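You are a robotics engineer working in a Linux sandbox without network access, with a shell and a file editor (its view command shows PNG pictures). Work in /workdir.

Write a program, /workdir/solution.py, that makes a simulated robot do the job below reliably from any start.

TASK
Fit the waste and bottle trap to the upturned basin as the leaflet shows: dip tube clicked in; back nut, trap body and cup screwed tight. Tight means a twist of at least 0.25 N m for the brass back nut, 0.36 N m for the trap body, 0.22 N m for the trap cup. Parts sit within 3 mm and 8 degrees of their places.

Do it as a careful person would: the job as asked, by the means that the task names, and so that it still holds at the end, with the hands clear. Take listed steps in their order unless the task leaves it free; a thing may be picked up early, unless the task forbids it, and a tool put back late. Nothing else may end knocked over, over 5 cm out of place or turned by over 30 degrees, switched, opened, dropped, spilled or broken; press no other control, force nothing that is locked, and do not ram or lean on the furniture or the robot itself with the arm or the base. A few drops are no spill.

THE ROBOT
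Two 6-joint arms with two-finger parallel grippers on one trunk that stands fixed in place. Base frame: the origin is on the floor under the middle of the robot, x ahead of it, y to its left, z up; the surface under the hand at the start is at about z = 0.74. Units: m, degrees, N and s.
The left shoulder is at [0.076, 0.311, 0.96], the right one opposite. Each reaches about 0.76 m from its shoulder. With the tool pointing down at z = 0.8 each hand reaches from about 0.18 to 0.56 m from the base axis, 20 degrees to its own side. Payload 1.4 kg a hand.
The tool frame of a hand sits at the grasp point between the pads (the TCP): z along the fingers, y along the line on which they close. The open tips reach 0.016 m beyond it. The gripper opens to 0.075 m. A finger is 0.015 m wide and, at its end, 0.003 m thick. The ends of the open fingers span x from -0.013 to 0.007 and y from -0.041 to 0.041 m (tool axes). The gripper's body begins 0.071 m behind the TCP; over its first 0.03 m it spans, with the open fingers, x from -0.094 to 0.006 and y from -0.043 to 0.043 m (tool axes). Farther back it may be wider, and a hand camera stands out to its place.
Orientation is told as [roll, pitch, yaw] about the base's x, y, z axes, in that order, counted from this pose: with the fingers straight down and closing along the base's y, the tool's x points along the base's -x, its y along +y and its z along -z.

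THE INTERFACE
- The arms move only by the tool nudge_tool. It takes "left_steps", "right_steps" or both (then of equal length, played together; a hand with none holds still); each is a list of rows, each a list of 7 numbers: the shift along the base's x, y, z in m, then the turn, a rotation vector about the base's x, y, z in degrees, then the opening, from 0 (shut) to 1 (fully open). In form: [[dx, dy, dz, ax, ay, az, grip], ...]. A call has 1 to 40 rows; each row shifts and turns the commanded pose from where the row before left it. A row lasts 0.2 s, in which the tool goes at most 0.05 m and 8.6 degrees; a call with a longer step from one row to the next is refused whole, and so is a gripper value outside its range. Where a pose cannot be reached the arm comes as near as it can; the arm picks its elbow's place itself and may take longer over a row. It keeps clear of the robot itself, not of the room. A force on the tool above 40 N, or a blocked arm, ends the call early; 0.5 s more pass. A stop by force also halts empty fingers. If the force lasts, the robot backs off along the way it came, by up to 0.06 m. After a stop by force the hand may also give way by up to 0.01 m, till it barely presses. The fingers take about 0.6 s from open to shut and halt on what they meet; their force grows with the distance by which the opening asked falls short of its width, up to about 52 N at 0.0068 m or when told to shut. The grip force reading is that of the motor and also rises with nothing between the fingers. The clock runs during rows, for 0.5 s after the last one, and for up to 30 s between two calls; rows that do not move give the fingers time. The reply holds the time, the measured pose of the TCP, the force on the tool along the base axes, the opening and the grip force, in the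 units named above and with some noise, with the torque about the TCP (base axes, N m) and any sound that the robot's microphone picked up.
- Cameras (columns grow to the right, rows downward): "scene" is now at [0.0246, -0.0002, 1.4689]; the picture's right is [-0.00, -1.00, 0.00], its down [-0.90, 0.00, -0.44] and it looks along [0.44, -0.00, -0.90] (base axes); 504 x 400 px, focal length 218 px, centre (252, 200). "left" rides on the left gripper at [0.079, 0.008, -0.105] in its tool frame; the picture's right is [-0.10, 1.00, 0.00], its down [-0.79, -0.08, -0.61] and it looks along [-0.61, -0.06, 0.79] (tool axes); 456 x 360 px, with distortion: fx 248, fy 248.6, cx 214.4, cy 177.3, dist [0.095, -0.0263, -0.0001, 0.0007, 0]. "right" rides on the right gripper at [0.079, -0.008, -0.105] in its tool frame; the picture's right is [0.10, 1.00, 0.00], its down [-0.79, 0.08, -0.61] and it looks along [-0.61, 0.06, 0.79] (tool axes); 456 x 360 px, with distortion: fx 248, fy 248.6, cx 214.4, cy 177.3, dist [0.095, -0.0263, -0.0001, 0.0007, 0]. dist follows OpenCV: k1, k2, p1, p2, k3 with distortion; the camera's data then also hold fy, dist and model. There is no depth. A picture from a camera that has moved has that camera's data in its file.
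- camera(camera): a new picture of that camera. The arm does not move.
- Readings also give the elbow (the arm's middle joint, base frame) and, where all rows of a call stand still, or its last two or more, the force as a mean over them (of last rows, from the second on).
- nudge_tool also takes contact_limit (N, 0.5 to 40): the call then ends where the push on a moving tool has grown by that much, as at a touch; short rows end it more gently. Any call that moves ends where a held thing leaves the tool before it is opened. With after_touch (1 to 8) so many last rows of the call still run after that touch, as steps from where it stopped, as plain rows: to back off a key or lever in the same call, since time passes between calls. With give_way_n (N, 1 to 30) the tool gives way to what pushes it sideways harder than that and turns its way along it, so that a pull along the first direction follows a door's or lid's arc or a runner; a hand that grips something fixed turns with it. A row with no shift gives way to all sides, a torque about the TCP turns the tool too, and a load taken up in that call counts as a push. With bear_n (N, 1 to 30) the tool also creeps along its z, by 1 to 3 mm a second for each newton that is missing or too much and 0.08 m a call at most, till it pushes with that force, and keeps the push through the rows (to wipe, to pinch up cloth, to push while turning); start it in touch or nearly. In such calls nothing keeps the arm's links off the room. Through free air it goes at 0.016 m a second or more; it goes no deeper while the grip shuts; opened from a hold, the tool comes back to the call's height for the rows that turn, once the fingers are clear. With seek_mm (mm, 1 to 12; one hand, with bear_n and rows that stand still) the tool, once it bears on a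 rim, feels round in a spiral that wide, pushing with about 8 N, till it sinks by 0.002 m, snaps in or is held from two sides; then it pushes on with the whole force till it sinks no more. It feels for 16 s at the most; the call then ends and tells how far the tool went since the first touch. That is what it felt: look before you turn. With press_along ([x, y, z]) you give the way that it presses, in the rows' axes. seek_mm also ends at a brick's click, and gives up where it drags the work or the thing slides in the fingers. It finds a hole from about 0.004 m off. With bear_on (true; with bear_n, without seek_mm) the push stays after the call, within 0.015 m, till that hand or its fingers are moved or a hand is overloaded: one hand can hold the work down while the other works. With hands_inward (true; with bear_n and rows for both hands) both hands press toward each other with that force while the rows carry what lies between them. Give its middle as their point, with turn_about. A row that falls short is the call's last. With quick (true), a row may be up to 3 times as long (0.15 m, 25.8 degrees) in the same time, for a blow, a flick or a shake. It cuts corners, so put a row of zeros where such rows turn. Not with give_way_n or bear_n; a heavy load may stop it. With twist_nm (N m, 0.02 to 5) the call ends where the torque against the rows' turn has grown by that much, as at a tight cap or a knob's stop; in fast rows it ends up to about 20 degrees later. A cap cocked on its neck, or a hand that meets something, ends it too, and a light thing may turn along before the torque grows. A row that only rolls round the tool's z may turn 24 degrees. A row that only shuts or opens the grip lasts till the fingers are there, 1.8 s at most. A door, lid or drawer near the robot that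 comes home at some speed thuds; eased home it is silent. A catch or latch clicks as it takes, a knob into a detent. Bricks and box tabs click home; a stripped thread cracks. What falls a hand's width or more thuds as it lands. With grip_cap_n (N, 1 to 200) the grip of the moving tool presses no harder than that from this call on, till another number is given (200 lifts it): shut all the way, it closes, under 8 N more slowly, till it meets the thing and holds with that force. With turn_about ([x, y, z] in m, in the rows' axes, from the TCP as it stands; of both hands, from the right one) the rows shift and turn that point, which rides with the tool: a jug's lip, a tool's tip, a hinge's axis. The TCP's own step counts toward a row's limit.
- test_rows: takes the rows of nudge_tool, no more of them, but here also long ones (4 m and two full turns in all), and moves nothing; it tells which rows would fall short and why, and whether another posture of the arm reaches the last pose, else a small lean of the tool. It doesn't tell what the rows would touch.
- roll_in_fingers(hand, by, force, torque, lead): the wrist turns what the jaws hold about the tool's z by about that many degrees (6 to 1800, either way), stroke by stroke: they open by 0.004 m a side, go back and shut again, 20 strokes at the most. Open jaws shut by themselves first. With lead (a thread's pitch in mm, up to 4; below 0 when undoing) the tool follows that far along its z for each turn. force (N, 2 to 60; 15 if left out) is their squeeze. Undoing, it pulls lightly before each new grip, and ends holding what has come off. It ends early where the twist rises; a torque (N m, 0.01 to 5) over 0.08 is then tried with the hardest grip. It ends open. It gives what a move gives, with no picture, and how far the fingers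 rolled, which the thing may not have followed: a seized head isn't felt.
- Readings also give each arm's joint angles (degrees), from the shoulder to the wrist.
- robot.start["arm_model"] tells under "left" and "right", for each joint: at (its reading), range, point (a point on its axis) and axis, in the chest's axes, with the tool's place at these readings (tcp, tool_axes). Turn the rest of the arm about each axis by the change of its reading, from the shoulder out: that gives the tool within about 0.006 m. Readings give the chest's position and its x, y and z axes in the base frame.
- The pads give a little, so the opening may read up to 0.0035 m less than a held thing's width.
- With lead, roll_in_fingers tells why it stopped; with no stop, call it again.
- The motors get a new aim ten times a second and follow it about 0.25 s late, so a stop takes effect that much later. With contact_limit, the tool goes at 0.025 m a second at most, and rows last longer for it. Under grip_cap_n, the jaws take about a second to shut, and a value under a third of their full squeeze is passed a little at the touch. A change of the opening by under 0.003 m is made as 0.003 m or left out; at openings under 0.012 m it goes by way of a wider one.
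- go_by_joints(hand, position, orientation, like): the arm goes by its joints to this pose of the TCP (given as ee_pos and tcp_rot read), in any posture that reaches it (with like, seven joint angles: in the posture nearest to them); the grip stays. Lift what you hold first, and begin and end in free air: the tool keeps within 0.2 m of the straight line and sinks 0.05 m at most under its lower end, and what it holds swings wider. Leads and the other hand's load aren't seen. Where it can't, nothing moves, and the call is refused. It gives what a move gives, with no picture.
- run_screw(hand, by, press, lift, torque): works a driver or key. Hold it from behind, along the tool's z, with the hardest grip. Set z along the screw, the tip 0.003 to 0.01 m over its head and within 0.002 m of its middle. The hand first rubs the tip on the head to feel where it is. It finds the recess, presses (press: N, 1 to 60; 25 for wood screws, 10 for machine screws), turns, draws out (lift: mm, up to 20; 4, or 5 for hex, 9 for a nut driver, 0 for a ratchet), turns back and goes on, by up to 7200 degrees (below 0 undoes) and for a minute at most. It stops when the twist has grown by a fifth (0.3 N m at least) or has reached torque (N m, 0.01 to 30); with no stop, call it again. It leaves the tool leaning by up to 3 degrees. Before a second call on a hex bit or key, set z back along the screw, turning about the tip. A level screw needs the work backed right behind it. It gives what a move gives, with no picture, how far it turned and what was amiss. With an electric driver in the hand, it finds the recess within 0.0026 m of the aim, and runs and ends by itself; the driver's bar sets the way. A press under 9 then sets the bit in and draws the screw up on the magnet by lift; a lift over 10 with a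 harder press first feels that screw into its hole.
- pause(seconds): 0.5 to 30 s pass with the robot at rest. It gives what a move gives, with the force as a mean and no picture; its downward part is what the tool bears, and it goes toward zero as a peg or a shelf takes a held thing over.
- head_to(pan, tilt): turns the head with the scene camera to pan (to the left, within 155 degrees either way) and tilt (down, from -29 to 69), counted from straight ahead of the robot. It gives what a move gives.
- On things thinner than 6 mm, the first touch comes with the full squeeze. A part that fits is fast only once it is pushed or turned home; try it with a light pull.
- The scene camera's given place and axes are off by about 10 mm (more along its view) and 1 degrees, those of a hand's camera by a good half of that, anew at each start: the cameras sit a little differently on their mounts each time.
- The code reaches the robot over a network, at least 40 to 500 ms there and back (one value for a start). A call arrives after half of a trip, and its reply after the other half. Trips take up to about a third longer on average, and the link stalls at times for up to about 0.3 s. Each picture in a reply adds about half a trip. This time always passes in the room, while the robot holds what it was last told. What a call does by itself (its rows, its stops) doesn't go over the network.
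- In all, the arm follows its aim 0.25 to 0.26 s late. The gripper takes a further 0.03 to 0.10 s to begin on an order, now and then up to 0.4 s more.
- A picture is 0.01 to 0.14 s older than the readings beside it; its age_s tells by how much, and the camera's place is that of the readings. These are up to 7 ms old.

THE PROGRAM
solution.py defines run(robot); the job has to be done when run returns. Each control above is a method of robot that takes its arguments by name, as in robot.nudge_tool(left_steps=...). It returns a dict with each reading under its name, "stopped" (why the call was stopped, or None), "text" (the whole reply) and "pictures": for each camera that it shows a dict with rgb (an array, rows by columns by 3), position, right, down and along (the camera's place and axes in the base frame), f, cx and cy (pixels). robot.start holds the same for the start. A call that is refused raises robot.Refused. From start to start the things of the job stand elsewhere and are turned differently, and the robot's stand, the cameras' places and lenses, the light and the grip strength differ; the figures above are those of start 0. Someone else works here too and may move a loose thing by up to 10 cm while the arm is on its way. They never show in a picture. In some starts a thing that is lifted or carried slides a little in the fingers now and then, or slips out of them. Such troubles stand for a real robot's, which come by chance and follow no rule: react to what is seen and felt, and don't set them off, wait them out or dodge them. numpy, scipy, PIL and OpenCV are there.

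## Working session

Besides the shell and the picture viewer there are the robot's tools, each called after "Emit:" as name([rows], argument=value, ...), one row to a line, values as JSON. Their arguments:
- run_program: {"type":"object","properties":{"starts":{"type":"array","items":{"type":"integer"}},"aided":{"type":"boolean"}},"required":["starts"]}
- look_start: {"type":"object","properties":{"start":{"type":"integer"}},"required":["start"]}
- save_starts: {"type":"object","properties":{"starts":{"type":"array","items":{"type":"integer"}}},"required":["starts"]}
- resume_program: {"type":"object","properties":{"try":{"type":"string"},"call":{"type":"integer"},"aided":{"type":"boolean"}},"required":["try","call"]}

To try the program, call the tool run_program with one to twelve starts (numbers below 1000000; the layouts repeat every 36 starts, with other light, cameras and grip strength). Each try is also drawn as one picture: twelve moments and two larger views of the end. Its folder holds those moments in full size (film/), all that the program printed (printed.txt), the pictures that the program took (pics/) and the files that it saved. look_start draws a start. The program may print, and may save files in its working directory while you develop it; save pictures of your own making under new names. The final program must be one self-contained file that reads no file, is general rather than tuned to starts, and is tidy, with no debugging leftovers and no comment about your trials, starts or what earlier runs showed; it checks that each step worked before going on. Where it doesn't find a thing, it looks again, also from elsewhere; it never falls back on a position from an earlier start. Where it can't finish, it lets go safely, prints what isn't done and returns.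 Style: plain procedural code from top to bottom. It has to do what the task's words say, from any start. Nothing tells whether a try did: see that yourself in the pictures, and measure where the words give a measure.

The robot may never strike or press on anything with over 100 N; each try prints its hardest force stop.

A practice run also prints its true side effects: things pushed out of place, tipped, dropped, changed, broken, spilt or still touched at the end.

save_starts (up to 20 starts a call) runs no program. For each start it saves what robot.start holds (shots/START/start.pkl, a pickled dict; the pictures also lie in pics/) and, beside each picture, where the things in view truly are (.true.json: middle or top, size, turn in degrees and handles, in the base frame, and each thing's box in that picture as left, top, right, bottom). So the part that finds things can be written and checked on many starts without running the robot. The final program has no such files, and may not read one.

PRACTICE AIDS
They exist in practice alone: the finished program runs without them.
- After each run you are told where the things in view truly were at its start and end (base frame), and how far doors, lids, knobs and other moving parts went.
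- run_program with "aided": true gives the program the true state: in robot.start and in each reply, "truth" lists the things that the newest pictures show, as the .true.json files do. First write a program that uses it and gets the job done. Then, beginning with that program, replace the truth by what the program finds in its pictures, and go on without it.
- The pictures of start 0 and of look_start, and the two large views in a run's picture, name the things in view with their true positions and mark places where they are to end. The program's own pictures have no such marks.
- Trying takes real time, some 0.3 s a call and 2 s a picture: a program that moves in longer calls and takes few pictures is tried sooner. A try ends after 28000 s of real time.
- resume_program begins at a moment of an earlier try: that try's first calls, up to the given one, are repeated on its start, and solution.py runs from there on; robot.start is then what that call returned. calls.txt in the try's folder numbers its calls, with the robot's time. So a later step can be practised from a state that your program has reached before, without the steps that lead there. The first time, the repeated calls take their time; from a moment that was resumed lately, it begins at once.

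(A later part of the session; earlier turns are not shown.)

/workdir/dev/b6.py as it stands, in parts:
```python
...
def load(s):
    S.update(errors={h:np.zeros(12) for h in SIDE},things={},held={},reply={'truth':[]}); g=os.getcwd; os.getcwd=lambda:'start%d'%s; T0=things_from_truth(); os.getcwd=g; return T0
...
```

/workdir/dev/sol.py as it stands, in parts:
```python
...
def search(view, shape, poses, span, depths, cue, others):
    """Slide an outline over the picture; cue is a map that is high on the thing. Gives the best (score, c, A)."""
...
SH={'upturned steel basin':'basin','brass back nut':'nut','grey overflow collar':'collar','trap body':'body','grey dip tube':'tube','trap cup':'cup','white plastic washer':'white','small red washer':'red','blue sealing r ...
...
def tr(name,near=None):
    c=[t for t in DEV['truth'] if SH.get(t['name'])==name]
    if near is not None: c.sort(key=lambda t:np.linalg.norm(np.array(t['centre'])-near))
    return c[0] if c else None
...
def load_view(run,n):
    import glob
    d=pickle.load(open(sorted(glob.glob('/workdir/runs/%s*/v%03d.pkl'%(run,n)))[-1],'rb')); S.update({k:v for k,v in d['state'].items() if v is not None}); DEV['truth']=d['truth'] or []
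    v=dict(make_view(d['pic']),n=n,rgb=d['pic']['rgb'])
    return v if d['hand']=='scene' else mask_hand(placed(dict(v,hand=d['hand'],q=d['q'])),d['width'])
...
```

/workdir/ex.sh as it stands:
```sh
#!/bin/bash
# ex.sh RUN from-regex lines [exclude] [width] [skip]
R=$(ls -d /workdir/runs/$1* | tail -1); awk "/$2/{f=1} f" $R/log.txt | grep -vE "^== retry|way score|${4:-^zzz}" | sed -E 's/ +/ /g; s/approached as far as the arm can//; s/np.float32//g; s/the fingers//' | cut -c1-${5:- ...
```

```bash
cd /workdir; ./ex.sh 084_start0 '== blue' 32 'nothing' 130; grep -A12 'find again blue' runs/084_start0/log.txt | tail -28 | cut -c1-90; echo; ./ex.sh 084_start34 '== second' 60 zzz 120
```

```text
== blue call 647 t1684 11:31 cpu 73
 plan blue left cost 1/1 tilt 20 hd 73
 seen 130 blue 0.87 1.00 raw z 752.1 lean 0.7 [426.1 418.1 753.1] {off -15 5 -1 y-87/90}
 seen 131 blue 0.92 1.00 raw z 752.5 lean 0.5 [427.0 416.4 752.9] {off -14 3 -1 y-87/90}
 held 132 0.00 [0.0 0.0 0.0] tip 0.0 w 35.4 unseen
 TROUBLE the blue slipped out of 
 find again blue [427.0 417.4 802.4] [427.0 416.4 752.9] [427.0 416.4 752.9]
board [388.2 338.9 740.0] 93 0.14
 seen 134 blue 0.95 1.00 raw z 752.7 lean 39.0 [430.7 419.4 752.7] {off -13 6 -2 y-87/-144}
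 plan blue left cost 20/20 tilt 54 hd 9
 NOT seen 135 blue 0.15 1.00 None {off -13 6 -2 y-87/22}
 find again blue [430.7 419.4 752.7] [427.0 417.4 802.4] [427.0 416.4 752.9] [427.0 416.4 752.9]
board [387.9 339.2 740.0] 94 0.14
 seen 137 blue 0.95 1.00 raw z 753.0 lean 1.3 [431.4 420.1 753.8] {off -12 7 -0 y-87/0}
 plan blue left cost 3/3 tilt 15 hd -108
 seen 138 blue 0.87 1.00 raw z 754.5 lean 1.1 [430.8 417.6 754.2] {off -12 5 0 y-87/-89}
 seen 139 blue 0.87 1.00 raw z 752.1 lean 0.4 [429.3 415.4 753.0] {off -14 2 -1 y-87/-90}
 held 140 0.00 [0.0 0.0 0.0] tip 0.0 w 34.7 unseen
 TROUBLE the blue slipped out of 
 find again blue [428.2 416.1 803.0] [429.3 415.4 753.0] [429.3 415.4 753.0]
board [388.5 339.1 740.0] 93 0.14
 seen 142 blue 0.95 1.00 raw z 751.5 lean 37.2 [433.8 416.8 751.5] {off -14 6 -3 y-79/-179}
 plan blue left cost 17/17 tilt 52 hd -3
 NOT seen 143 blue 0.12 1.00 None {off -14 6 -3 y-79/12}
 find again blue [433.8 416.8 751.5] [428.2 416.1 803.0] [429.3 415.4 753.0] [429.3 415.4 753.0]
board [388.2 338.9 740.0] 93 0.15
 TROUBLE the blue was not found
EXC RuntimeError('the blue was not found') fit_part:2326 try_part:2304 take:1770 reach_over:1668 find_again:1818
  NOT seen 135 blue 0.15 1.00 None {off -13 6 -2 y-87/22}
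 find again blue [430.7 419.4 752.7] [427.0 417.4 802.4] [427.0 416.4 752.9] [427.0 416.4 
board [387.9 339.2 740.0] 94 0.14
  seen 137 blue 0.95 1.00 raw z 753.0 lean 1.3 [431.4 420.1 753.8] {off -12 7 -0 y-87/0}
 plan blue left cost 3/3 tilt 15 hd -108
  seen 138 blue 0.87 1.00 raw z 754.5 lean 1.1 [430.8 417.6 754.2] {off -12 5 0 y-87/-89}
  seen 139 blue 0.87 1.00 raw z 752.1 lean 0.4 [429.3 415.4 753.0] {off -14 2 -1 y-87/-90}
  held 140 0.00 [0.0 0.0 0.0] tip 0.0 w 34.7 unseen
 TROUBLE the blue slipped out of the fingers
== retry blue call 685 t1777 11:31 cpu 79
 find again blue [428.2 416.1 803.0] [429.3 415.4 753.0] [429.3 415.4 753.0]
board [388.5 339.1 740.0] 93 0.14
  seen 142 blue 0.95 1.00 raw z 751.5 lean 37.2 [433.8 416.8 751.5] {off -14 6 -3 y-79/-17
 plan blue left cost 17/17 tilt 52 hd -3
  NOT seen 143 blue 0.12 1.00 None {off -14 6 -3 y-79/12}
 find again blue [433.8 416.8 751.5] [428.2 416.1 803.0] [429.3 415.4 753.0] [429.3 415.4 
board [388.2 338.9 740.0] 93 0.15
  nothing 145 at [433.8 416.8 753.7] 0.95 1.00 True
  nothing 147 at [836.0 -352.0 740.0] 0.07 1.00 False
  nothing 148 at [836.0 -296.0 740.0] 0.08 1.00 False
  nothing 149 at [836.0 -240.0 740.0] 0.07 1.00 False
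  nothing 150 at [596.0 -408.0 740.0] 0.14 1.00 False
  nothing 151 at [480.0 340.0 739.7] 0.70 1.00 False
  nothing 152 at [480.0 500.0 739.7] 0.65 1.00 True
  nothing 153 at [340.0 340.0 753.7] 0.80 1.00 True
  nothing 154 at [340.0 500.0 739.7] 0.18 1.00 False
  nothing 155 at [620.0 340.0 739.7] 0.21 1.00 False
  nothing 156 at [620.0 500.0 739.7] 0.51 1.00 False

== second rubber call 87 t240 11:17 cpu 16
 plan second rubber left cost 1/0 tilt 20 hd 29
 seen 31 second rubber 0.63 1.00 raw z 752.4 lean 0.2 [452.5 377.7 753.5] {off 1 -0 -1 y-113/40}
 seen 32 second rubber 0.68 1.00 raw z 752.6 lean 0.1 [452.9 378.4 753.4] {off 1 0 -1 y-113/39}
 held 33 0.00 [0.0 0.0 0.0] tip 0.0 w 45.6 unseen
 TROUBLE the second rubber slipped out of 
 find again second rubber [452.7 376.1 802.1] [452.9 378.4 753.4] [452.9 378.4 753.4]
board [454.1 274.9 740.0] 67 0.07
 seen 35 second rubber 0.67 1.00 raw z 772.4 lean 86.0 [399.5 388.9 772.4] {off -50 10 16 y-113/-37}
 plan second rubber left cost 20/3 tilt -31 hd -37
 NOT seen 36 second rubber 0.73 1.00 ((0.21559238), (0.17085361)) {off -50 10 16 y-113/43}
 find again second rubber [399.5 388.9 772.4] [452.7 376.1 802.1] [452.9 378.4 753.4] [452.9 378.4 753.4]
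 nothing 37 at [399.5 388.9 739.5] 0.66 1.00 False
 nothing 39 at [836.0 -224.0 740.0] 0.12 1.00 False
 nothing 40 at [836.0 -292.0 740.0] 0.11 1.00 False
 nothing 41 at [636.0 8.0 740.0] 0.25 1.00 False
 nothing 42 at [584.0 -508.0 740.0] 0.18 1.00 False
 seen 43 second rubber 0.71 1.00 raw z 770.9 lean 76.0 [337.8 258.5 770.9] {off -111 -121 15 y-113/-54}
 plan second rubber left cost 10/1 tilt -32 hd -11
 seen 44 second rubber 0.74 1.00 raw z 771.7 lean 82.4 [340.5 260.5 771.7] {off -109 -119 15 y-113/33}
 plan second rubber left cost 14/2 tilt -34 hd -13
 seen 45 second rubber 0.77 1.00 raw z 761.2 lean 77.8 [369.8 247.7 761.2] {off -80 -132 5 y-113/19}
 plan second rubber left cost 27/13 tilt -25 hd -15
 seen 46 second rubber 0.77 1.00 raw z 761.4 lean 78.8 [369.9 241.3 761.4] {off -79 -138 5 y-113/-15}
 NOT seen 47 second rubber 0.66 1.00 ((0.030967355), (0.13460445)) {off -79 -138 5 y-113/-15}
 TROUBLE the second rubber is no longer under the hand
 plan second rubber left cost 29/13 tilt -23 hd -11
 seen 48 second rubber 0.72 1.00 raw z 751.6 lean 74.1 [393.2 238.7 751.6] {off -56 -141 -5 y-113/-13}
 plan second rubber left cost 39/25 tilt -21 hd -13
 seen 49 second rubber 0.83 1.00 raw z 769.8 lean 75.5 [381.3 218.1 769.8] {off -68 -161 14 y-113/-21}
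 plan second rubber left cost 20/6 tilt -23 hd -9
 seen 50 second rubber 0.77 1.00 raw z 776.3 lean 76.9 [379.0 214.1 776.3] {off -70 -165 20 y-113/-22}
 NOT seen 51 second rubber 0.38 1.00 ((0.023448706), (-0.08117628)) {off -70 -165 20 y-113/-22}
 TROUBLE the second rubber is no longer under the hand
 plan second rubber left cost 17/2 tilt -26 hd -5
 seen 52 second rubber 0.77 1.00 raw z 760.7 lean 77.7 [382.7 214.4 760.7] {off -67 -165 4 y-113/19}
 NOT seen 53 second rubber 0.49 1.00 ((0.037217975), (-0.05969286)) {off -67 -165 4 y-113/19}
 TROUBLE the second rubber is no longer under the hand
 plan second rubber left cost 32/15 tilt -22 hd -8
 seen 54 second rubber 0.79 1.00 raw z 747.9 lean 76.9 [391.1 227.4 747.9] {off -58 -152 -8 y-113/-10}
 plan second rubber left cost 49/32 tilt -21 hd -9
 seen 55 second rubber 0.78 1.00 raw z 751.3 lean 76.3 [388.0 222.6 751.3] {off -61 -156 -5 y-113/-14}
 seen 56 second rubber 0.81 1.00 raw z 751.1 lean 81.3 [385.5 215.5 751.1] {off -64 -164 -5 y-113/-10}
 held 57 0.57 [1.3 -0.0 0.0] tip 4.4 w 45.1 unseen
 TROUBLE the second rubber slipped out of 
 find again second rubber [387.0 215.0 796.4] [385.5 215.5 751.1] [385.5 215.5 751.1]
board [456.0 287.6 740.0] 66 0.07
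 nothing 59 at [367.3 258.0 753.5] 0.78 1.00 False
 nothing 61 at [836.0 -284.0 740.0] 0.12 1.00 False
 nothing 62 at [836.0 -224.0 740.0] 0.09 1.00 False
 nothing 63 at [636.0 8.0 740.0] 0.23 1.00 False
 nothing 64 at [588.0 -508.0 740.0] 0.17 1.00 False
 nothing 65 at [340.0 180.0 739.5] 0.40 1.00 False
 nothing 66 at [480.0 180.0 753.5] 0.62 1.00 False
 seen 67 second rubber 0.70 1.00 raw z 760.5 lean 76.4 [341.5 271.4 760.5] {off -110 -120 4 y-113/-49}
 plan second rubber left cost 21/12 tilt -32 hd -16
 seen 68 second rubber 0.73 1.00 raw z 761.3 lean 83.0 [343.8 274.0 761.3] {off -107 -117 5 y-113/2}
 plan second rubber left cost 25/10 tilt -30 hd -18
 seen 69 second rubber 0.77 1.00 raw z 753.9 lean 76.0 [373.8 263.0 753.9] {off -78 -128 -2 y-113/-8}
 plan second rubber left cost 42/30 tilt -26 hd -18
```

```bash
cd /workdir; python3 dev/show.py 084_start0 4 0.7 0 131 132 139 140; cp dev/z.png dev/z1.png; python3 dev/show.py 084_start34 4 0.7 0 32 33 35 43; python3 -c "
import cv2,numpy as np
cv2.imwrite('dev/z.png',np.vstack([cv2.imread('dev/z1.png'),cv2.imread('dev/z.png')]))"; grep -E "seen .*(rubber|white|red)" runs/084_start0/log.txt | cut -c1-110 | head -8
```

```text
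  seen 15 first rubber 0.82 1.00 raw z 754.5 lean 2.4 [349.0 267.4 753.7] {off -7 -2 -0 y-87/-57}
  seen 16 first rubber 0.86 1.00 raw z 754.1 lean 0.9 [349.0 270.6 754.0] {off -7 2 -0 y-87/-57}
  seen 17 first rubber 0.86 1.00 raw z 752.6 lean 0.6 [347.6 267.5 753.5] {off -8 -2 -1 y-87/-57}
  seen 32 second rubber 0.81 1.00 raw z 754.0 lean 0.8 [334.1 453.0 754.0] {off -13 4 -0 y-87/70}
  seen 33 second rubber 0.78 1.00 raw z 753.8 lean 0.8 [333.8 452.6 753.9] {off -13 4 -0 y-87/70}
  seen 40 white 0.72 1.00 raw z 754.0 lean 0.7 [340.0 361.7 754.0] {off -11 3 1 y-87/60}
  seen 41 white 0.66 1.00 raw z 753.4 lean 0.6 [340.4 360.3 753.6] {off -11 1 0 y-87/60}
  seen 88 red 0.65 1.00 raw z 751.8 lean 1.0 [433.2 313.9 753.1] {off -13 1 -0 y-87/90}
```

View /workdir/dev/z.png

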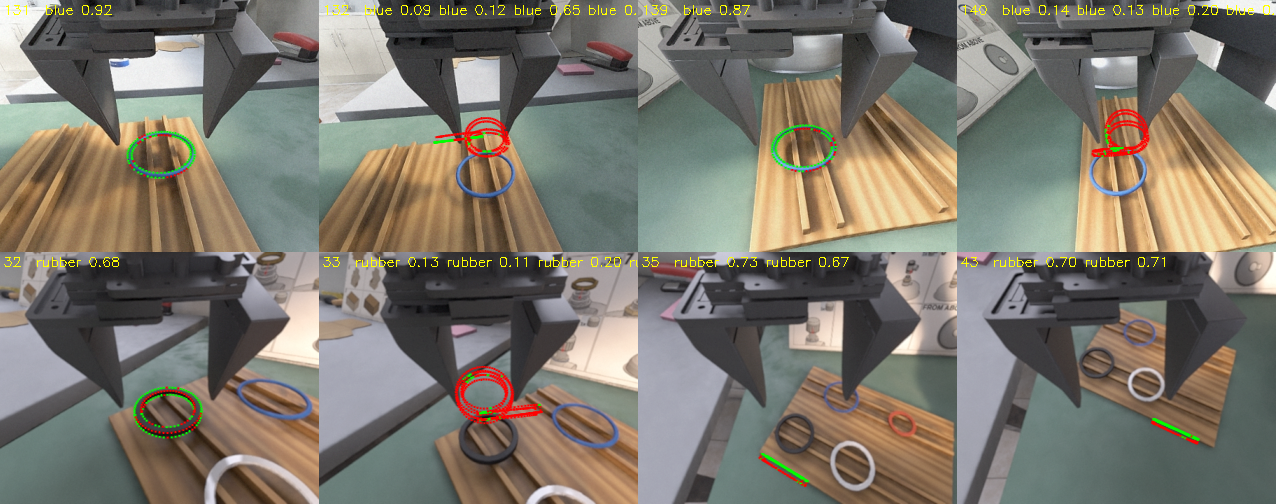

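```bash
cd /workdir; cat > dev/g5.py <<'E'
import glob,re,sys,collections
lo=int(sys.argv[1]) if len(sys.argv)>1 else 78
st=collections.defaultdict(list)
for R in sorted(glob.glob('/workdir/runs/[01][0-9][0-9]_*')):
    if int(R.split('/')[-1][:3])<lo: continue
    try: L=open(R+'/log.txt').read().split('\n')
    except: continue
    plan=None
    for i,l in enumerate(L):
        m=re.match(r' plan (?:first |second )?(\w+) (\w+) cost (\S+) tilt (\S+) hd (\S+)',l)
        if m: plan=m.groups(); continue
        if plan and l.startswith('  held'):
            bad='slipped' in L[i+1]
            st[plan[0]].append((bad,R.split('/')[-1],plan,l.split('w ')[-1].split()[0], re.search(r'raw z (\S+)',[x for x in L[:i] if 'raw z' in x][-1])[1]))
            plan=None
for k,v in st.items():
    print(k,len(v),sum(b[0] for b in v))
    if k in sys.argv[2:]:
        for bad in (True,False): print('  ',bad,' '.join('%s:t%s,h%s,w%s'%(b[1][1:3]+'_'+b[1][9:],b[2][3],b[2][4],b[3]) for b in v if b[0]==bad))
E
python3 dev/g5.py 78 blue
```

```text
rubber 81 6
collar 38 0
white 34 0
nut 42 1
red 40 7
body 77 1
tube 57 0
blue 38 9
   True 81_11:t20,h66,w35.5 81_20:t20,h76,w35.2 81_20:t25,h-14,w34.8 81_20:t30,h36,w35.8 84_0:t20,h73,w35.4 84_0:t15,h-108,w34.7 84_2:t35,h-70,w35.7 84_21:t30,h50,w37.2 84_33:t20,h70,w35.6
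   False 78_8:t30,h47,w35.4 79_12:t25,h38,w34.6 81_10:t20,h80,w34.2 81_11:t20,h-104,w34.3 81_14:t30,h70,w36.1 81_15:t20,h78,w35.5 81_15:t15,h-2,w58.5 81_16:t35,h58,w35.2 81_17:t25,h59,w36.4 81_19:t35,h62,w35.3 81_20:t20,h55,w33.4 81_20:t22,h5,w58.6 82_18:t30,h64,w35.3 82_24:t20,h38,w35.2 82_25:t20,h57,w34.8 82_26:t30,h74,w35.1 82_27:t35,h53,w34.7 82_29:t20,h57,w35.3 82_30:t35,h-68,w35.4 82_32:t15,h43,w34.3 84_2:t35,h19,w33.9 84_2:t51,h-3,w58.6 84_21:t30,h-21,w34.8 84_23:t45,h75,w35.7 84_27:t35,h53,w35.3 84_29:t20,h57,w35.3 84_31:t20,h74,w35.9 84_32:t15,h43,w35.5 84_33:t20,h-99,w35.3
cup 28 0
```

```bash
cd /workdir; cat dev/t5.py | head -40
```

```text
def tru(hand,key):
    look(hand); b=tr('basin'); t=tr(key,np.array(b['centre']))
    o=np.array(t['centre'])-np.array(b['centre'])*[1,1,0]-yawed(t['yaw'])[:,0]*dict(body=.0145).get(key,0)
    return '(%.0f %.0f %.0f t%d y%d b%.0f)'%(o[0]*1e3,o[1]*1e3,o[2]*1e3,t['tilt'],t['yaw'],b['centre'][2]*1e3),o
def trial(hand,key,heading,off):
    height = WASTE_TOP + 0.003 if key != 'cup' else THREAD_START[key] + 0.004
    q=DEV['quiet']; DEV['quiet']=True
    p,R,foot=over_axis(hand,heading,height+.002)
    come_to(hand,p,R,foot,0.01*(key=='cup'),S['line']['bias'],.001)
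    s,o=tru(hand,key); set_axis(S['things']['waste'][0]-at_height(o,0)+at_height(held_pose(hand)[0]-foot,0))
    p,R,foot=over_axis(hand,heading,height); d=yawed(heading)@np.r_[off,0]*1e-3
    come_to(hand,p+d,R,foot+d,0.01*(key=='cup'),S['line']['bias'],.0008)
    out=[off,tru(hand,key)[0]]
    spiral(hand, 12, height - THREAD_START[key] + 0.001, 2); out+=['hu%.1f'%(held_up_by(hand)*1e3),tru(hand,key)[0]]
    spiral(hand, 55, 0.0005, 5); out+=['hu%.1f'%(held_up_by(hand)*1e3),tru(hand,key)[0],'pull']
    down=pose(hand)[0][2]
    for k in (.006,.005,.005,.005):
        spiral(hand,0,-k); out+=['%.1f/%.0f'%((pose(hand)[0][2]-down)*1e3,S['reply'][hand+'_contact_force'][2])]
    out+=[tru(hand,key)[0]]
    if pose(hand)[0][2]-down<.013:
        spiral(hand,0,.016); spiral(hand,-75,-.004); spiral(hand,-5,-.014); out+=['undone',tru(hand,key)[0]]
    DEV['quiet']=q; say('T',*out)
    check_held(hand)
def run(robot):
    import traceback
    try:
        restore(robot,RUN,CALL); DEV.update(spy=False)
        hand=take(KEY); heading=aim(hand); line_up(hand,heading,TOP[KEY]+.005 if KEY!='cup' else .937,0.01*(KEY=='cup'))
        for off in OFFS: trial(hand,KEY,heading,off)
    except Exception as e:
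        say('EXC',where(e))
RUN,CALL,KEY='082_start31',380,'body'
OFFS=[(0,0),(2,0),(-2,0),(0,2),(0,-2),(3.5,0),(-3.5,0),(0,3.5),(0,-3.5),(0,0),(5,0),(-5,0)]
```

```bash
cd /workdir; ./ex.sh 084_start22 '== nut' 24 zzz 110;  echo; ./ex.sh 084_start4 '== red' 75 'nothing|waste|stack|board' 110
```

```text
== nut call 144 t349 11:18 cpu 21
 plan nut right cost 11/8 tilt 30 hd 71
 seen 50 nut 0.66 0.98 raw z 740.1 lean 1.6 [249.9 -300.1 740.1] {off -6 5 1 y40/40}
 seen 51 nut 0.60 0.98 raw z 740.3 lean 0.8 [249.4 -302.0 740.0] {off -7 3 1 y40/39}
 held 52 0.64 [-0.1 0.1 -0.5] tip 0.3 w 51.8 
 !! c154 heard: thud | stopped in row 10 (right hand): the held thing left the tool
 held 53 0.00 [0.0 0.0 0.0] tip 0.0 w 14.3 unseen
 TROUBLE the nut slipped out of 
 find again nut [407.2 -152.1 888.9] [250.5 -302.3 789.7] [249.4 -302.0 740.0]
 seen 54 nut 0.44 0.91 raw z 750.1 lean 22.7 [336.3 -181.2 750.1] {off -7 -1 10 y95/-113}
 plan nut left cost 4/2 tilt 25 hd -27
 NOT seen 55 nut 0.23 0.73 None {off -7 -1 10 y95/-113}
 find again nut [336.3 -181.2 750.1] [407.2 -152.1 888.9] [250.5 -302.3 789.7] [249.4 -302.0 740.0]
 seen 56 nut 0.61 1.00 raw z 757.1 lean 11.2 [332.7 -180.8 757.1] {off -10 0 18 y95/-74}
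 plan nut left cost 2/1 tilt 28 hd 16
 NOT seen 57 nut 0.27 0.79 None {off -10 0 18 y95/-74}
 find again nut [332.7 -180.8 757.1] [336.3 -181.2 750.1] [407.2 -152.1 888.9] [250.5 -302.3 789.7]
 nothing 58 at [332.7 -180.8 740.0] 0.58 1.00 True
 nothing 59 at [407.2 -152.1 740.0] 0.49 0.87 True
 nothing 60 at [250.5 -302.3 740.0] 0.48 0.53 False
 nothing 62 at [332.0 -184.0 740.0] 0.65 1.00 True
 nothing 63 at [340.0 -444.0 740.0] 0.23 0.41 False
 nothing 64 at [588.0 -320.0 740.0] 0.21 0.49 False
 nothing 65 at [644.0 112.0 740.0] 0.18 0.12 False

== red call 555 t1500 11:28 cpu 58
 plan red right cost 16/3 tilt 50 hd -2
 seen 118 red 0.52 1.00 raw z 754.0 lean 0.6 [371.7 293.5 754.0] {off -1 -1 1 y-115/60}
 seen 119 red 0.52 1.00 raw z 753.7 lean 0.3 [369.8 295.4 753.9] {off -3 0 0 y-115/60}
 held 120 0.49 [6.2 -1.5 3.1] tip 10.1 w 22.9 
 !! c569 heard: thud
 held 121 0.00 [0.0 0.0 0.0] tip 0.0 w 25.0 unseen
 TROUBLE the red slipped out of 
 seated red 122 False 0.20 [-2.5 -2.2 -1.1] lean 0.9 {-5 -49 811 t180 y-123} None
 seated red 123 False 0.19 [-4.9 1.8 0.9] lean 1.4 {-5 -49 811 t180 y-123} None
 seated red 124 False 0.18 [-1.8 -0.7 -1.5] lean 0.5 {-5 -49 811 t180 y-123} None
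 find again red [613.0 -156.0 903.2] [370.1 293.6 795.9] [369.8 295.4 753.9]
 seen 125 red 0.84 1.00 raw z 808.4 lean 1.0 [606.1 -204.7 808.4] {off -5 -4 -1 y-123/-122}
 plan red right cost 23/17 tilt 41 hd 58
 seen 126 red 0.70 1.00 raw z 811.7 lean 1.2 [606.6 -204.4 811.7] {off -4 -3 2 y-123/67}
 seen 127 red 0.55 1.00 raw z 811.6 lean 1.8 [605.8 -201.0 811.6] {off -5 -0 2 y-123/67}
 held 128 0.00 [0.0 0.0 0.0] tip 0.0 w 25.0 unseen
 TROUBLE the red slipped out of 
 find again red [603.0 -201.3 861.8] [605.8 -201.0 811.6] [605.8 -201.0 811.6]
 seen 129 red 0.86 1.00 raw z 806.5 lean 6.5 [605.8 -203.0 806.5] {off -5 -1 -3 y-119/-122}
 plan red right cost 29/23 tilt 46 hd 18
 seen 130 red 0.60 1.00 raw z 807.5 lean 1.4 [606.2 -205.3 807.5] {off -5 -3 -2 y-119/27}
 seen 131 red 0.61 1.00 raw z 809.7 lean 1.0 [605.2 -203.5 809.7] {off -6 -1 0 y-119/28}
 OFF [-7.5 1.9 -3.3] [ 0.8 1.2 0.6 -1.4 1.4 0.5]
 TROUBLE the hand does not get down to the red
 plan red right cost 24/17 tilt 41 hd 38
 seen 132 red 0.70 1.00 raw z 809.3 lean 0.9 [607.8 -204.7 809.3] 
 seen 133 red 0.61 1.00 raw z 811.0 lean 1.4 [608.5 -201.3 811.0] 
 held 134 0.00 [0.0 0.0 0.0] tip 0.0 w 22.1 unseen
 TROUBLE the red slipped out of 
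 find again red [607.5 -200.1 863.0] [608.5 -201.3 811.0] [608.5 -201.3 811.0]
 seen 135 red 0.87 1.00 raw z 807.8 lean 1.2 [607.4 -202.3 807.8] 
 plan red right cost 32/26 tilt 41 hd 58
 seen 136 red 0.66 1.00 raw z 810.0 lean 1.4 [608.2 -204.5 810.0] 
 seen 137 red 0.53 1.00 raw z 811.6 lean 1.6 [607.6 -201.6 811.6] 
 held 138 0.00 [0.0 0.0 0.0] tip 0.0 w 21.6 unseen
 TROUBLE the red slipped out of 
 find again red [606.9 -201.3 861.3] [607.6 -201.6 811.6] [607.6 -201.6 811.6]
 seen 139 red 0.85 1.00 raw z 811.2 lean 0.5 [609.9 -202.5 811.2] {off -6 -1 2 y-130/-122}
 plan red right cost 31/24 tilt 40 hd 37
 seen 140 red 0.67 1.00 raw z 809.6 lean 0.7 [609.4 -205.7 809.6] {off -7 -5 0 y-130/47}
 seen 141 red 0.60 1.00 raw z 810.6 lean 1.3 [610.2 -201.5 810.6] {off -6 -0 1 y-130/47}
 held 142 0.00 [0.0 0.0 0.0] tip 0.0 w 20.2 unseen
 TROUBLE the red slipped out of 
 find again red [611.4 -203.5 891.7] [610.2 -201.5 810.6] [610.2 -201.5 810.6]
 seen 144 red 0.46 1.00 raw z 814.3 lean 45.7 [611.1 -203.9 814.3] {off -9 0 5 y-130/-37}
 plan red right cost 42/25 tilt 33 hd -17
 seen 145 red 0.38 1.00 raw z 802.8 lean 47.8 [619.7 -204.2 802.8] {off -0 0 -6 y-130/13}
 plan red right cost 63/41 tilt 28 hd -27
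 seen 146 red 0.58 1.00 raw z 795.3 lean 49.1 [633.0 -207.7 795.3] {off 13 -3 -14 y-130/2}
 plan red right cost 129/107 tilt 29 hd -28
 seen 147 red 0.40 1.00 raw z 781.8 lean 49.2 [635.1 -210.3 781.8] {off 15 -6 -25 y-130/1}
 seen 148 red 0.47 1.00 raw z 799.6 lean 50.1 [621.1 -207.7 799.6] {off 1 -3 -7 y-130/3}
 OFF [-2.6 -1.2 3.2] [ 0.3 1.3 0.9 -1.4 0.4 0.1]
 TROUBLE the hand does not get down to the red
EXC InterruptedError('too many troubles') fit_part:2333 dev_stop:2430
```

```bash
cd /workdir; cat > dev/g6.py <<'E'
import glob,re,sys,collections
lo=int(sys.argv[1]); want=sys.argv[2]
for R in sorted(glob.glob('/workdir/runs/[01][0-9][0-9]_*')):
    if int(R.split('/')[-1][:3])<lo: continue
    try: L=open(R+'/log.txt').read().split('\n')
    except: continue
    plan=None
    for i,l in enumerate(L):
        m=re.match(r' plan (?:first |second )?(\w+) (\w+) cost (\S+) tilt (\S+) hd (\S+)',l)
        if m: plan=m.groups(); continue
        if plan and l.startswith('  held'):
            if plan[0]==want:
                nxt=[x for x in L[i+1:] if 'TROUBLE' in x or 'seated' in x or x.startswith(' plan')][:1]
                res='?' if not nxt else 'ok' if 'True' in nxt[0] else 'shift' if 'plan' in nxt[0] else nxt[0][9:].replace(' out of the fingers','').split(' ',2)[-1][:22]
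                h=re.sub(r'\s+held \d+ ','',l).replace('tip ','t').replace(' w ',' w')
                if 'unseen' in l and 'slipped' in L[i+1]: res='LEFT'; h=h.split('w')[-1].split()[0]
                print(R.split('/')[-1][1:].replace('_start','_'),plan[1][0],'t'+plan[3],'h'+plan[4],h,res,end='; ')
            plan=None
print()
E
python3 dev/g6.py 81 red
```

```text
81_10 l t15 h-74 0.61 [0.9 0.2 0.8] t1.6 w23.4  ok; 81_11 l t15 h85 0.58 [0.8 -0.1 0.7] t0.9 w23.5  ok; 81_14 l t20 h84 0.67 [1.9 -0.0 1.0] t1.3 w23.6  ok; 81_15 l t15 h-87 0.62 [2.2 0.2 1.5] t1.6 w23.1  ok; 81_16 l t25 h79 0.65 [1.8 0.2 0.8] t0.4 w23.7  ok; 81_17 l t15 h83 0.64 [0.8 0.2 0.6] t0.7 w23.5  ok; 81_19 l t25 h86 0.74 [0.8 0.0 -0.4] t0.3 w23.2  ok; 81_20 l t15 h-90 0.70 [0.1 0.1 -0.3] t0.1 w23.2  ok; 82_18 l t20 h88 0.63 [0.1 0.1 -0.2] t0.3 w23.4  ok; 82_21 l t20 h61 0.63 [0.4 0.2 0.3] t0.2 w23.4  ok; 82_22 l t15 h69 0.58 [0.3 0.0 0.1] t6.2 w26.6  slipped; 82_22 l t30 h37 24.1 LEFT; 82_22 l t20 h-65 0.54 [2.1 -0.1 1.2] t3.1 w22.4  ok; 82_24 l t15 h59 0.68 [0.9 0.3 0.1] t0.4 w24.0  ok; 82_25 l t15 h82 0.61 [1.3 0.1 0.3] t0.9 w23.1  ok; 82_26 l t20 h-85 0.63 [3.4 -0.2 2.0] t1.1 w23.0  ok; 82_27 l t25 h77 0.61 [2.2 -0.1 1.0] t0.7 w23.8  ok; 82_29 l t15 h83 0.72 [1.0 0.1 0.1] t0.4 w23.6  ok; 82_30 l t30 h-65 0.62 [2.5 0.1 1.2] t1.0 w23.1  ok; 82_31 l t15 h-83 0.62 [0.7 0.2 0.5] t0.3 w23.0  ok; 82_32 l t15 h66 0.72 [1.5 0.2 0.8] t0.2 w23.3  ok; 84_0 l t15 h88 0.68 [0.2 0.1 -0.2] t0.3 w24.1  ok; 84_2 l t25 h29 24.1 LEFT; 84_2 l t25 h-31 0.60 [2.3 0.2 -1.9] t30.2 w22.6  shift; 84_2 l t25 h-5 0.66 [-0.0 0.1 -1.0] t1.1 w23.5  ok; 84_21 l t20 h61 0.70 [1.9 0.4 0.9] t0.2 w23.7  ok; 84_23 l t35 h86 0.50 [1.9 -0.3 1.4] t1.2 w23.0  ok; 84_27 l t25 h77 0.63 [2.8 -0.2 1.4] t0.3 w23.4  ok; 84_29 l t15 h83 0.72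 [1.9 0.1 0.8] t0.3 w23.8  ok; 84_31 l t15 h-83 0.65 [1.0 0.3 0.4] t0.8 w23.0  ok; 84_32 l t15 h66 0.69 [1.7 0.0 1.0] t0.6 w23.0  ok; 84_33 l t15 h85 22.3 LEFT; 84_33 l t15 h-94 0.66 [2.0 0.1 0.4] t0.4 w22.1  ok; 84_4 r t50 h-2 0.49 [6.2 -1.5 3.1] t10.1 w22.9  slipped; 84_4 r t41 h58 25.0 LEFT; 84_4 r t41 h38 22.1 LEFT; 84_4 r t41 h58 21.6 LEFT; 84_4 r t40 h37 20.2 LEFT; 
```

```bash
cd /workdir; grep -n "recognise(" src/*.py | cut -c1-170; cat dev/e7.py | head -50
```

```text
src/s4_find.py:286:def recognise(view, choices, span, others=()):
src/s4_find.py:383:            recognise(view, {key: ways_to_rest(key, place + shift) for key in missing}, 0.04)
src/s6_handle.py:233:    return view and recognise(without_known(view), {key: ways(kind(key), place)}, 0.1)
src/s6_handle.py:242:            if view and (recognise(view, {key: ways_to_hang(key)}, 0.025, stack())
src/s6_handle.py:243:                         or recognise(without_known(view), {key: beside}, 0.09)):
from sol import *
import sys,time
DEV['quiet']='print'
R,key=sys.argv[1:3]; key=key.replace('_',' ')
for a in sys.argv[3:]:
    n=int(a.rstrip('b')); v=load_view(R,n); S.update(mirages=[],sightings=[],visit=0,touched=0,surveyed=True); S['things'].pop(key,None); t=time.time()
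    def note_place(view,key,fit):
        S['things'][key]=fit['c'],fit['A']; print('FOUND',n,'%.2f %.2f %d'%(fit['match'],fit['agreement'],fit['seen']),mm(fit['c']),'lean %.0f'%angle_between(fit['A'][:,2],UP),true_off(key))
    import sol; sol.note_place=note_place
    if a.endswith('b'): recognise(v,{key:ways_to_hang(key)},0.025,stack()) or recognise(without_known(v),{key:ways_to_fall(kind(key),on_axis(0.81))},0.09)
    else:
        d=v['axes'][2]; p,Rr=v['p'],v['R']; g=Rr@unit(np.array([-0.37,0,0.93])); place=v['eye']+g*(0.74-v['eye'][2])/g[2]
        recognise(without_known(v),{key:ways_to_fall(kind(key),at_height(place,level_at(place)))},0.1)
    print('   %.0fs'%(time.time()-t))
```

```bash
cd /workdir; for r in 084_start0 084_start32 084_start4; do echo "-- $r"; ./ex.sh $r '== nut' 400 'waste|board|sight|twist|find again' 105 | awk '/screwing/{exit} 1' | head -24; done; cd dev; python3 -c "
from sol import *
load_view('084_start22',58); print(tr('nut'))"
```

```text
-- 084_start0
== nut call 146 t388 11:18 cpu 23
 plan nut right cost 3/1 tilt -20 hd -115 -> [440.0 -300.0] up
 !! c148 right hand out of reach, : row 20 (row 20: the arm would meet the robot's body; short by 0.007 m
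 NOT seen 48 nut 0.07 0.24 None {off -7 -52 3 y-30/37}
 seen 49 nut 0.70 0.99 raw z 748.2 lean 2.7 [224.3 91.2 740.8] {off -2 -2 1 y-30/90}
 plan nut right cost 7/4 tilt -10 hd -7 -> [440.0 -300.0] up
 seen 50 nut 0.72 0.95 raw z 742.5 lean 1.7 [220.8 90.9 740.7] {off -5 -2 1 y-30/90}
 !! c155 right hand out of reach, : row 1 (row 1: the arm would meet the robot's body; short by 0.003 m a
 seen 51 nut 0.71 0.94 raw z 741.5 lean 1.0 [220.3 89.5 740.5] {off -6 -3 1 y-30/90}
 !! c158 right hand out of reach, : row 2 (row 2: the arm would meet the robot's body; short by 0.009 m a
 !! c162 right hand out of reach, : row 7 (row 7: the arm would meet the robot's body; short by 0.03 m an
 anchor refused
 !! c168 right hand out of reach, : row 7 (row 7: the arm would meet the robot's body; short by 0.024 m a
 OFF [-0.9 0.6 13.7] [-0.5 1.4 0.5 -1.4 -0.6 1.4]
 anchor refused
 TROUBLE the hand does not get down to the nut
 plan nut left cost 6/1 tilt -30 hd 113 -> [560.0 280.0] up
 seen 52 nut 0.63 0.90 raw z 741.9 lean 0.6 [216.3 84.5 740.5] {off -10 -9 1 y-30/90}
 seen 53 nut 0.50 0.85 raw z 743.5 lean 3.3 [215.4 87.7 740.6] {off -11 -5 1 y-30/89}
 held 54 0.59 [0.2 0.2 -1.1] tip 0.9 w 52.4 
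 held 55 0.57 [-1.6 0.0 -0.6] tip 10.4 w 52.2 
 plan nut left cost 5/5 tilt 10 hd -103
 seen 56 nut 0.66 0.98 raw z 741.9 lean 1.2 [571.1 285.9 740.3] {off -6 2 1 y164/-75}
 seen 57 nut 0.68 0.97 raw z 739.4 lean 1.3 [569.5 283.8 739.9] {off -8 -0 0 y164/-75}
-- 084_start32
== nut call 168 t470 11:19 cpu 31
 plan nut left cost 0/0 tilt 20 hd 4
 seen 54 nut 0.72 0.99 raw z 743.0 lean 1.7 [356.7 -146.9 740.4] {off -7 -6 1 y148/30}
 seen 55 nut 0.69 0.98 raw z 739.8 lean 1.9 [358.1 -144.5 739.9] {off -6 -3 0 y148/28}
 held 56 0.66 [-0.0 -0.2 0.2] tip 1.4 w 52.1 
 !! c177 stopped in row 14 (left hand): the held thing left the tool
 held 57 0.00 [0.0 0.0 0.0] tip 0.0 w 41.3 unseen
 TROUBLE the nut slipped out of 
 seated nut 58 False 0.30 [-5.2 -0.9 -9.7] lean 2.5 {181 6 745 t0 y-160} None
 seated nut 59 False 0.47 [-1.6 1.2 -15.4] lean 1.5 {181 6 745 t0 y-160} ((0.017307162), (0.18903542))
 seated nut 60 False 0.32 [-6.4 3.0 -4.3] lean 2.4 {181 6 745 t0 y-160} ((0.013466597), (0.18168926))
 nothing 61 at [377.9 88.8 847.8] 0.57 0.60 False
 nothing 61 at [377.9 88.8 810.3] 0.36 0.60 False
 nothing 62 at [377.9 88.8 847.8] 0.51 0.55 False
 nothing 62 at [377.9 88.8 810.3] 0.14 0.61 False
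 nothing 63 at [377.9 88.8 847.8] 0.58 0.60 False
 nothing 63 at [377.9 88.8 810.3] 0.36 0.60 False
 nothing 64 at [377.9 88.8 847.8] 0.47 0.60 False
 nothing 64 at [377.9 88.8 810.3] 0.40 0.52 False
 nothing 65 at [377.9 88.8 847.8] 0.44 0.60 False
 nothing 65 at [377.9 88.8 810.3] 0.38 0.60 False
 nothing 66 at [377.9 88.8 847.8] 0.53 0.60 False
 nothing 66 at [377.9 88.8 810.3] 0.27 0.64 False
 nothing 67 at [358.6 -141.5 740.0] 0.31 0.60 False
-- 084_start4
== nut call 246 t661 11:21 cpu 39
 plan nut right cost 13/7 tilt 40 hd -60
 seen 74 nut 0.66 0.99 raw z 741.7 lean 1.7 [247.7 -335.8 740.5] {off -9 -2 1 y80/20}
 plan nut right cost 20/10 tilt 35 hd -59
 seen 75 nut 0.66 0.99 raw z 740.2 lean 1.3 [247.8 -336.6 740.0] {off -9 -3 1 y80/20}
 !! c251 right hand out of reach, : row 1 (row 1: the arm would meet the robot's body; short by 0.003 m a
 seen 76 nut 0.65 0.98 raw z 740.0 lean 1.0 [247.8 -337.1 740.0] {off -9 -3 1 y80/20}
 !! c254 right hand out of reach, : row 1 (row 1: the arm would meet the robot's body; short by 0.008 m a
 !! c256 right hand out of reach, : row 1 (row 1: the arm would meet the robot's body; short by 0.01 m an
 !! c258 right hand out of reach, : row 1 (row 1: the arm would meet the robot's body; short by 0.01 m an
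 OFF [6.2 1.9 27.8] [-0. 1.4 1.4 -1.4 0.8 1.4]
 TROUBLE the hand does not get down to the nut
 plan nut right cost 20/14 tilt 40 hd -58
 seen 77 nut 0.66 0.99 raw z 739.9 lean 0.9 [248.0 -336.1 740.0] {off -9 -2 0 y80/20}
 plan nut right cost 8/1 tilt 5 hd -59 -> [400.0 0.0] up
 seen 78 nut 0.63 0.95 raw z 740.0 lean 0.2 [248.1 -334.8 740.0] {off -9 -1 1 y80/20}
 seen 79 nut 0.62 0.96 raw z 739.6 lean 0.5 [247.8 -335.7 739.8] {off -9 -2 0 y80/20}
 held 80 0.55 [-0.5 -0.2 -0.4] tip 0.8 w 52.3 
 !! c275 stopped in row 30 (right hand): the held thing left the tool
 held 81 0.00 [0.0 0.0 0.0] tip 0.0 w 22.2 unseen
 TROUBLE the nut slipped out of 
 seen 82 nut 0.68 0.98 raw z 741.6 lean 1.0 [411.2 -18.6 740.2] {off -3 -4 1 y-171/7}
 plan nut right cost 7/1 tilt 40 hd -61
 seen 83 nut 0.62 0.99 raw z 740.7 lean 0.8 [410.3 -18.1 740.3] {off -4 -3 1 y-171/9}
{'name': 'brass back nut', 'centre': [0.342, -0.182, 0.745], 'size': [0.059, 0.061, 0.011], 'yaw': 95.0, 'tilt': 180, 'foot_top_z': [0.74, 0.751]}
```

```bash
cd /workdir; for r in runs/078* runs/08[1-4]*; do grep -hE "left the tool|has slid" $r/log.txt >/dev/null && echo "$(basename $r | sed 's/_start/_/'): $(awk '/^== [a-z]/ && !/retry/{k=$2; if(k=="first"||k=="second")k=$3} /left the tool/{printf "%s(left) ",k} /has slid/{printf "%s(slid) ",k} /^  held/{ if ($0 !~ /unseen/) { split($0,a,"tip "); split(a[2],b," "); if (b[1]>8) printf "%s(t%d) ",k,b[1] } }' $r/log.txt)"; done | tr '\n' ';'; echo; ./ex.sh 084_start0 'seen 57 nut' 22 'waste|board|sight|twist|find again' 105
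```

```text
078_12: collar(t17) collar(slid) body(left) ;078_13: nut(left) ;081_15: blue(left) ;081_16: nut(left) tube(t24) ;081_19: rubber(t13) rubber(t15) nut(left) ;081_20: blue(left) ;082_26: nut(left) ;082_27: body(left) ;084_0: nut(t10) nut(slid) nut(left) ;084_2: red(t30) body(left) ;084_22: rubber(t8) nut(left) ;084_32: nut(left) ;084_4: collar(t9) rubber(t9) nut(left) red(t10) ;
 seen 57 nut 0.68 0.97 raw z 739.4 lean 1.3 [569.5 283.8 739.9] {off -8 -0 0 y164/-75}
 bad width 0.058
 held 58 0.65 [-1.6 0.0 -1.3] tip 0.9 w 52.0 
 held 59 0.68 [1.9 0.0 1.5] tip 0.9 w 51.9 
 TROUBLE the nut has slid in 
 held 60 0.71 [-0.2 -0.0 0.2] tip 0.2 w 51.9 
 !! c211 stopped in row 10 (left hand): the held thing left the tool
 held 61 0.00 [0.0 0.0 0.0] tip 0.0 w 28.6 unseen
 TROUBLE the nut slipped out of 
 nothing 62 at [417.6 38.2 848.3] 0.48 0.56 False
 seen 62 nut 0.65 0.60 raw z 811.5 lean 0.9 [394.0 -19.3 811.5] {off -4 -3 2 y-130/-67}
 plan nut left cost 1/1 tilt 15 hd -54
 NOT seen 63 nut 0.62 0.62 ((0.04940653), (-0.17393541)) {off -4 -3 2 y-130/-67}
 nothing 64 at [417.6 38.2 848.3] 0.60 0.60 False
 nothing 64 at [417.6 38.2 810.8] 0.41 0.60 False
 nothing 65 at [417.6 38.2 848.3] 0.44 0.59 False
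 nothing 65 at [417.6 38.2 810.8] 0.40 0.72 False
 nothing 66 at [417.6 38.2 848.3] 0.63 0.60 False
 seen 66 nut 0.48 0.57 raw z 810.3 lean 9.8 [392.6 -23.0 810.3] {off -6 -8 1 y-130/-126}
 plan nut left cost 1/1 tilt 9 hd -53
 seen 67 nut 0.48 0.58 raw z 811.3 lean 6.8 [388.8 -23.9 811.3] {off -10 -8 2 y-130/-125}
 seen 68 nut 0.48 0.60 raw z 811.5 lean 5.1 [388.1 -24.3 811.5] {off -10 -9 2 y-130/-125}
```

```bash
cd /workdir/dev; cat > g7.py <<'E'
from sol import *
import glob,sys
for R in sorted(glob.glob('/workdir/runs/07[0-9]*')+glob.glob('/workdir/runs/08*')):
    seq={}
    for f in sorted(glob.glob(R+'/v*.pkl'))[::2]:
        d=pickle.load(open(f,'rb'))
        for t in d['truth'] or []:
            n=SH.get(t['name'])
            if n in('nut','collar','cup','body') and t['tilt']>120: seq.setdefault(n,[]).append((int(f[-7:-4]),t['tilt'],t['centre'][2]))
    if seq: print(R[-12:],{k:(v[0],v[-1]) for k,v in seq.items()})
E
timeout 280 python3 g7.py; cd ..; python3 dev/show.py 084_start22 4 1.0 1 51 55 57 62
```

```text
/084_start22 {'nut': ((53, 180, 0.745), (101, 180, 0.745))}
```

View /workdir/dev/z.png

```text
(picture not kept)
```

```bash
cd /workdir; cat dev/show.py; python3 dev/show.py 084_start22 4 3 50 51r 55r 57r 62r
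```

```text
# show.py run cols scale half n1 n2 ... : pictures with fits (upright); half=0 -> whole picture
import sys,pickle,cv2,numpy as np,os,glob
run=sorted(glob.glob('/workdir/runs/'+sys.argv[1]+'*'))[-1];cols=int(sys.argv[2]);sc=float(sys.argv[3]);hw=int(sys.argv[4]);F=[]
if os.path.exists(run+'/fits.pkl'):
    with open(run+'/fits.pkl','rb') as f:
        while True:
            try:F.append(pickle.load(f))
            except EOFError:break
ims=[]
for a in sys.argv[5:]:
    raw=a.endswith('r');n=int(a.rstrip('r'));d=pickle.load(open(run+'/v%03d.pkl'%n,'rb'))
    im=cv2.resize(d['pic']['rgb'][:,:,::-1],None,fx=sc,fy=sc,interpolation=cv2.INTER_CUBIC);im=(255*(im/255.)**0.8).astype(np.uint8);mid=np.array([214,160.]);txt='%d %s'%(n,d['tag'])
    for k,name,c,A,fit,px,w in F:
        if k==n and len(px):
            mid=px.mean(0);txt+=' %s %.2f'%(name,fit)
            for p,u in zip(px,w):
                if abs(p).max()<2000 and not raw: cv2.circle(im,tuple(np.round(((p+0.5)*sc-0.5)*8).astype(int)),7 if sc>1.6 else 4,(0,255,0) if u>0.25 else (0,0,255),-1,cv2.LINE_AA,3)
    if hw:
        x=int(np.clip(mid[0],0,455)*sc);y=int(np.clip(mid[1],0,359)*sc);h=int(hw*sc);im=cv2.copyMakeBorder(im,h,h,h,h,0)[y:y+2*h,x:x+2*h]
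    if d['hand']!='scene': im=im[::-1,::-1].copy()
    cv2.putText(im,txt,(3,14),0,0.45,(0,255,255),1);ims.append(im)
ims=[cv2.resize(i,ims[0].shape[1::-1]) for i in ims]
while len(ims)%cols: ims.append(ims[0]*0)
cv2.imwrite('/workdir/dev/z.png',np.vstack([np.hstack(ims[i:i+cols]) for i in range(0,len(ims),cols)]))
```

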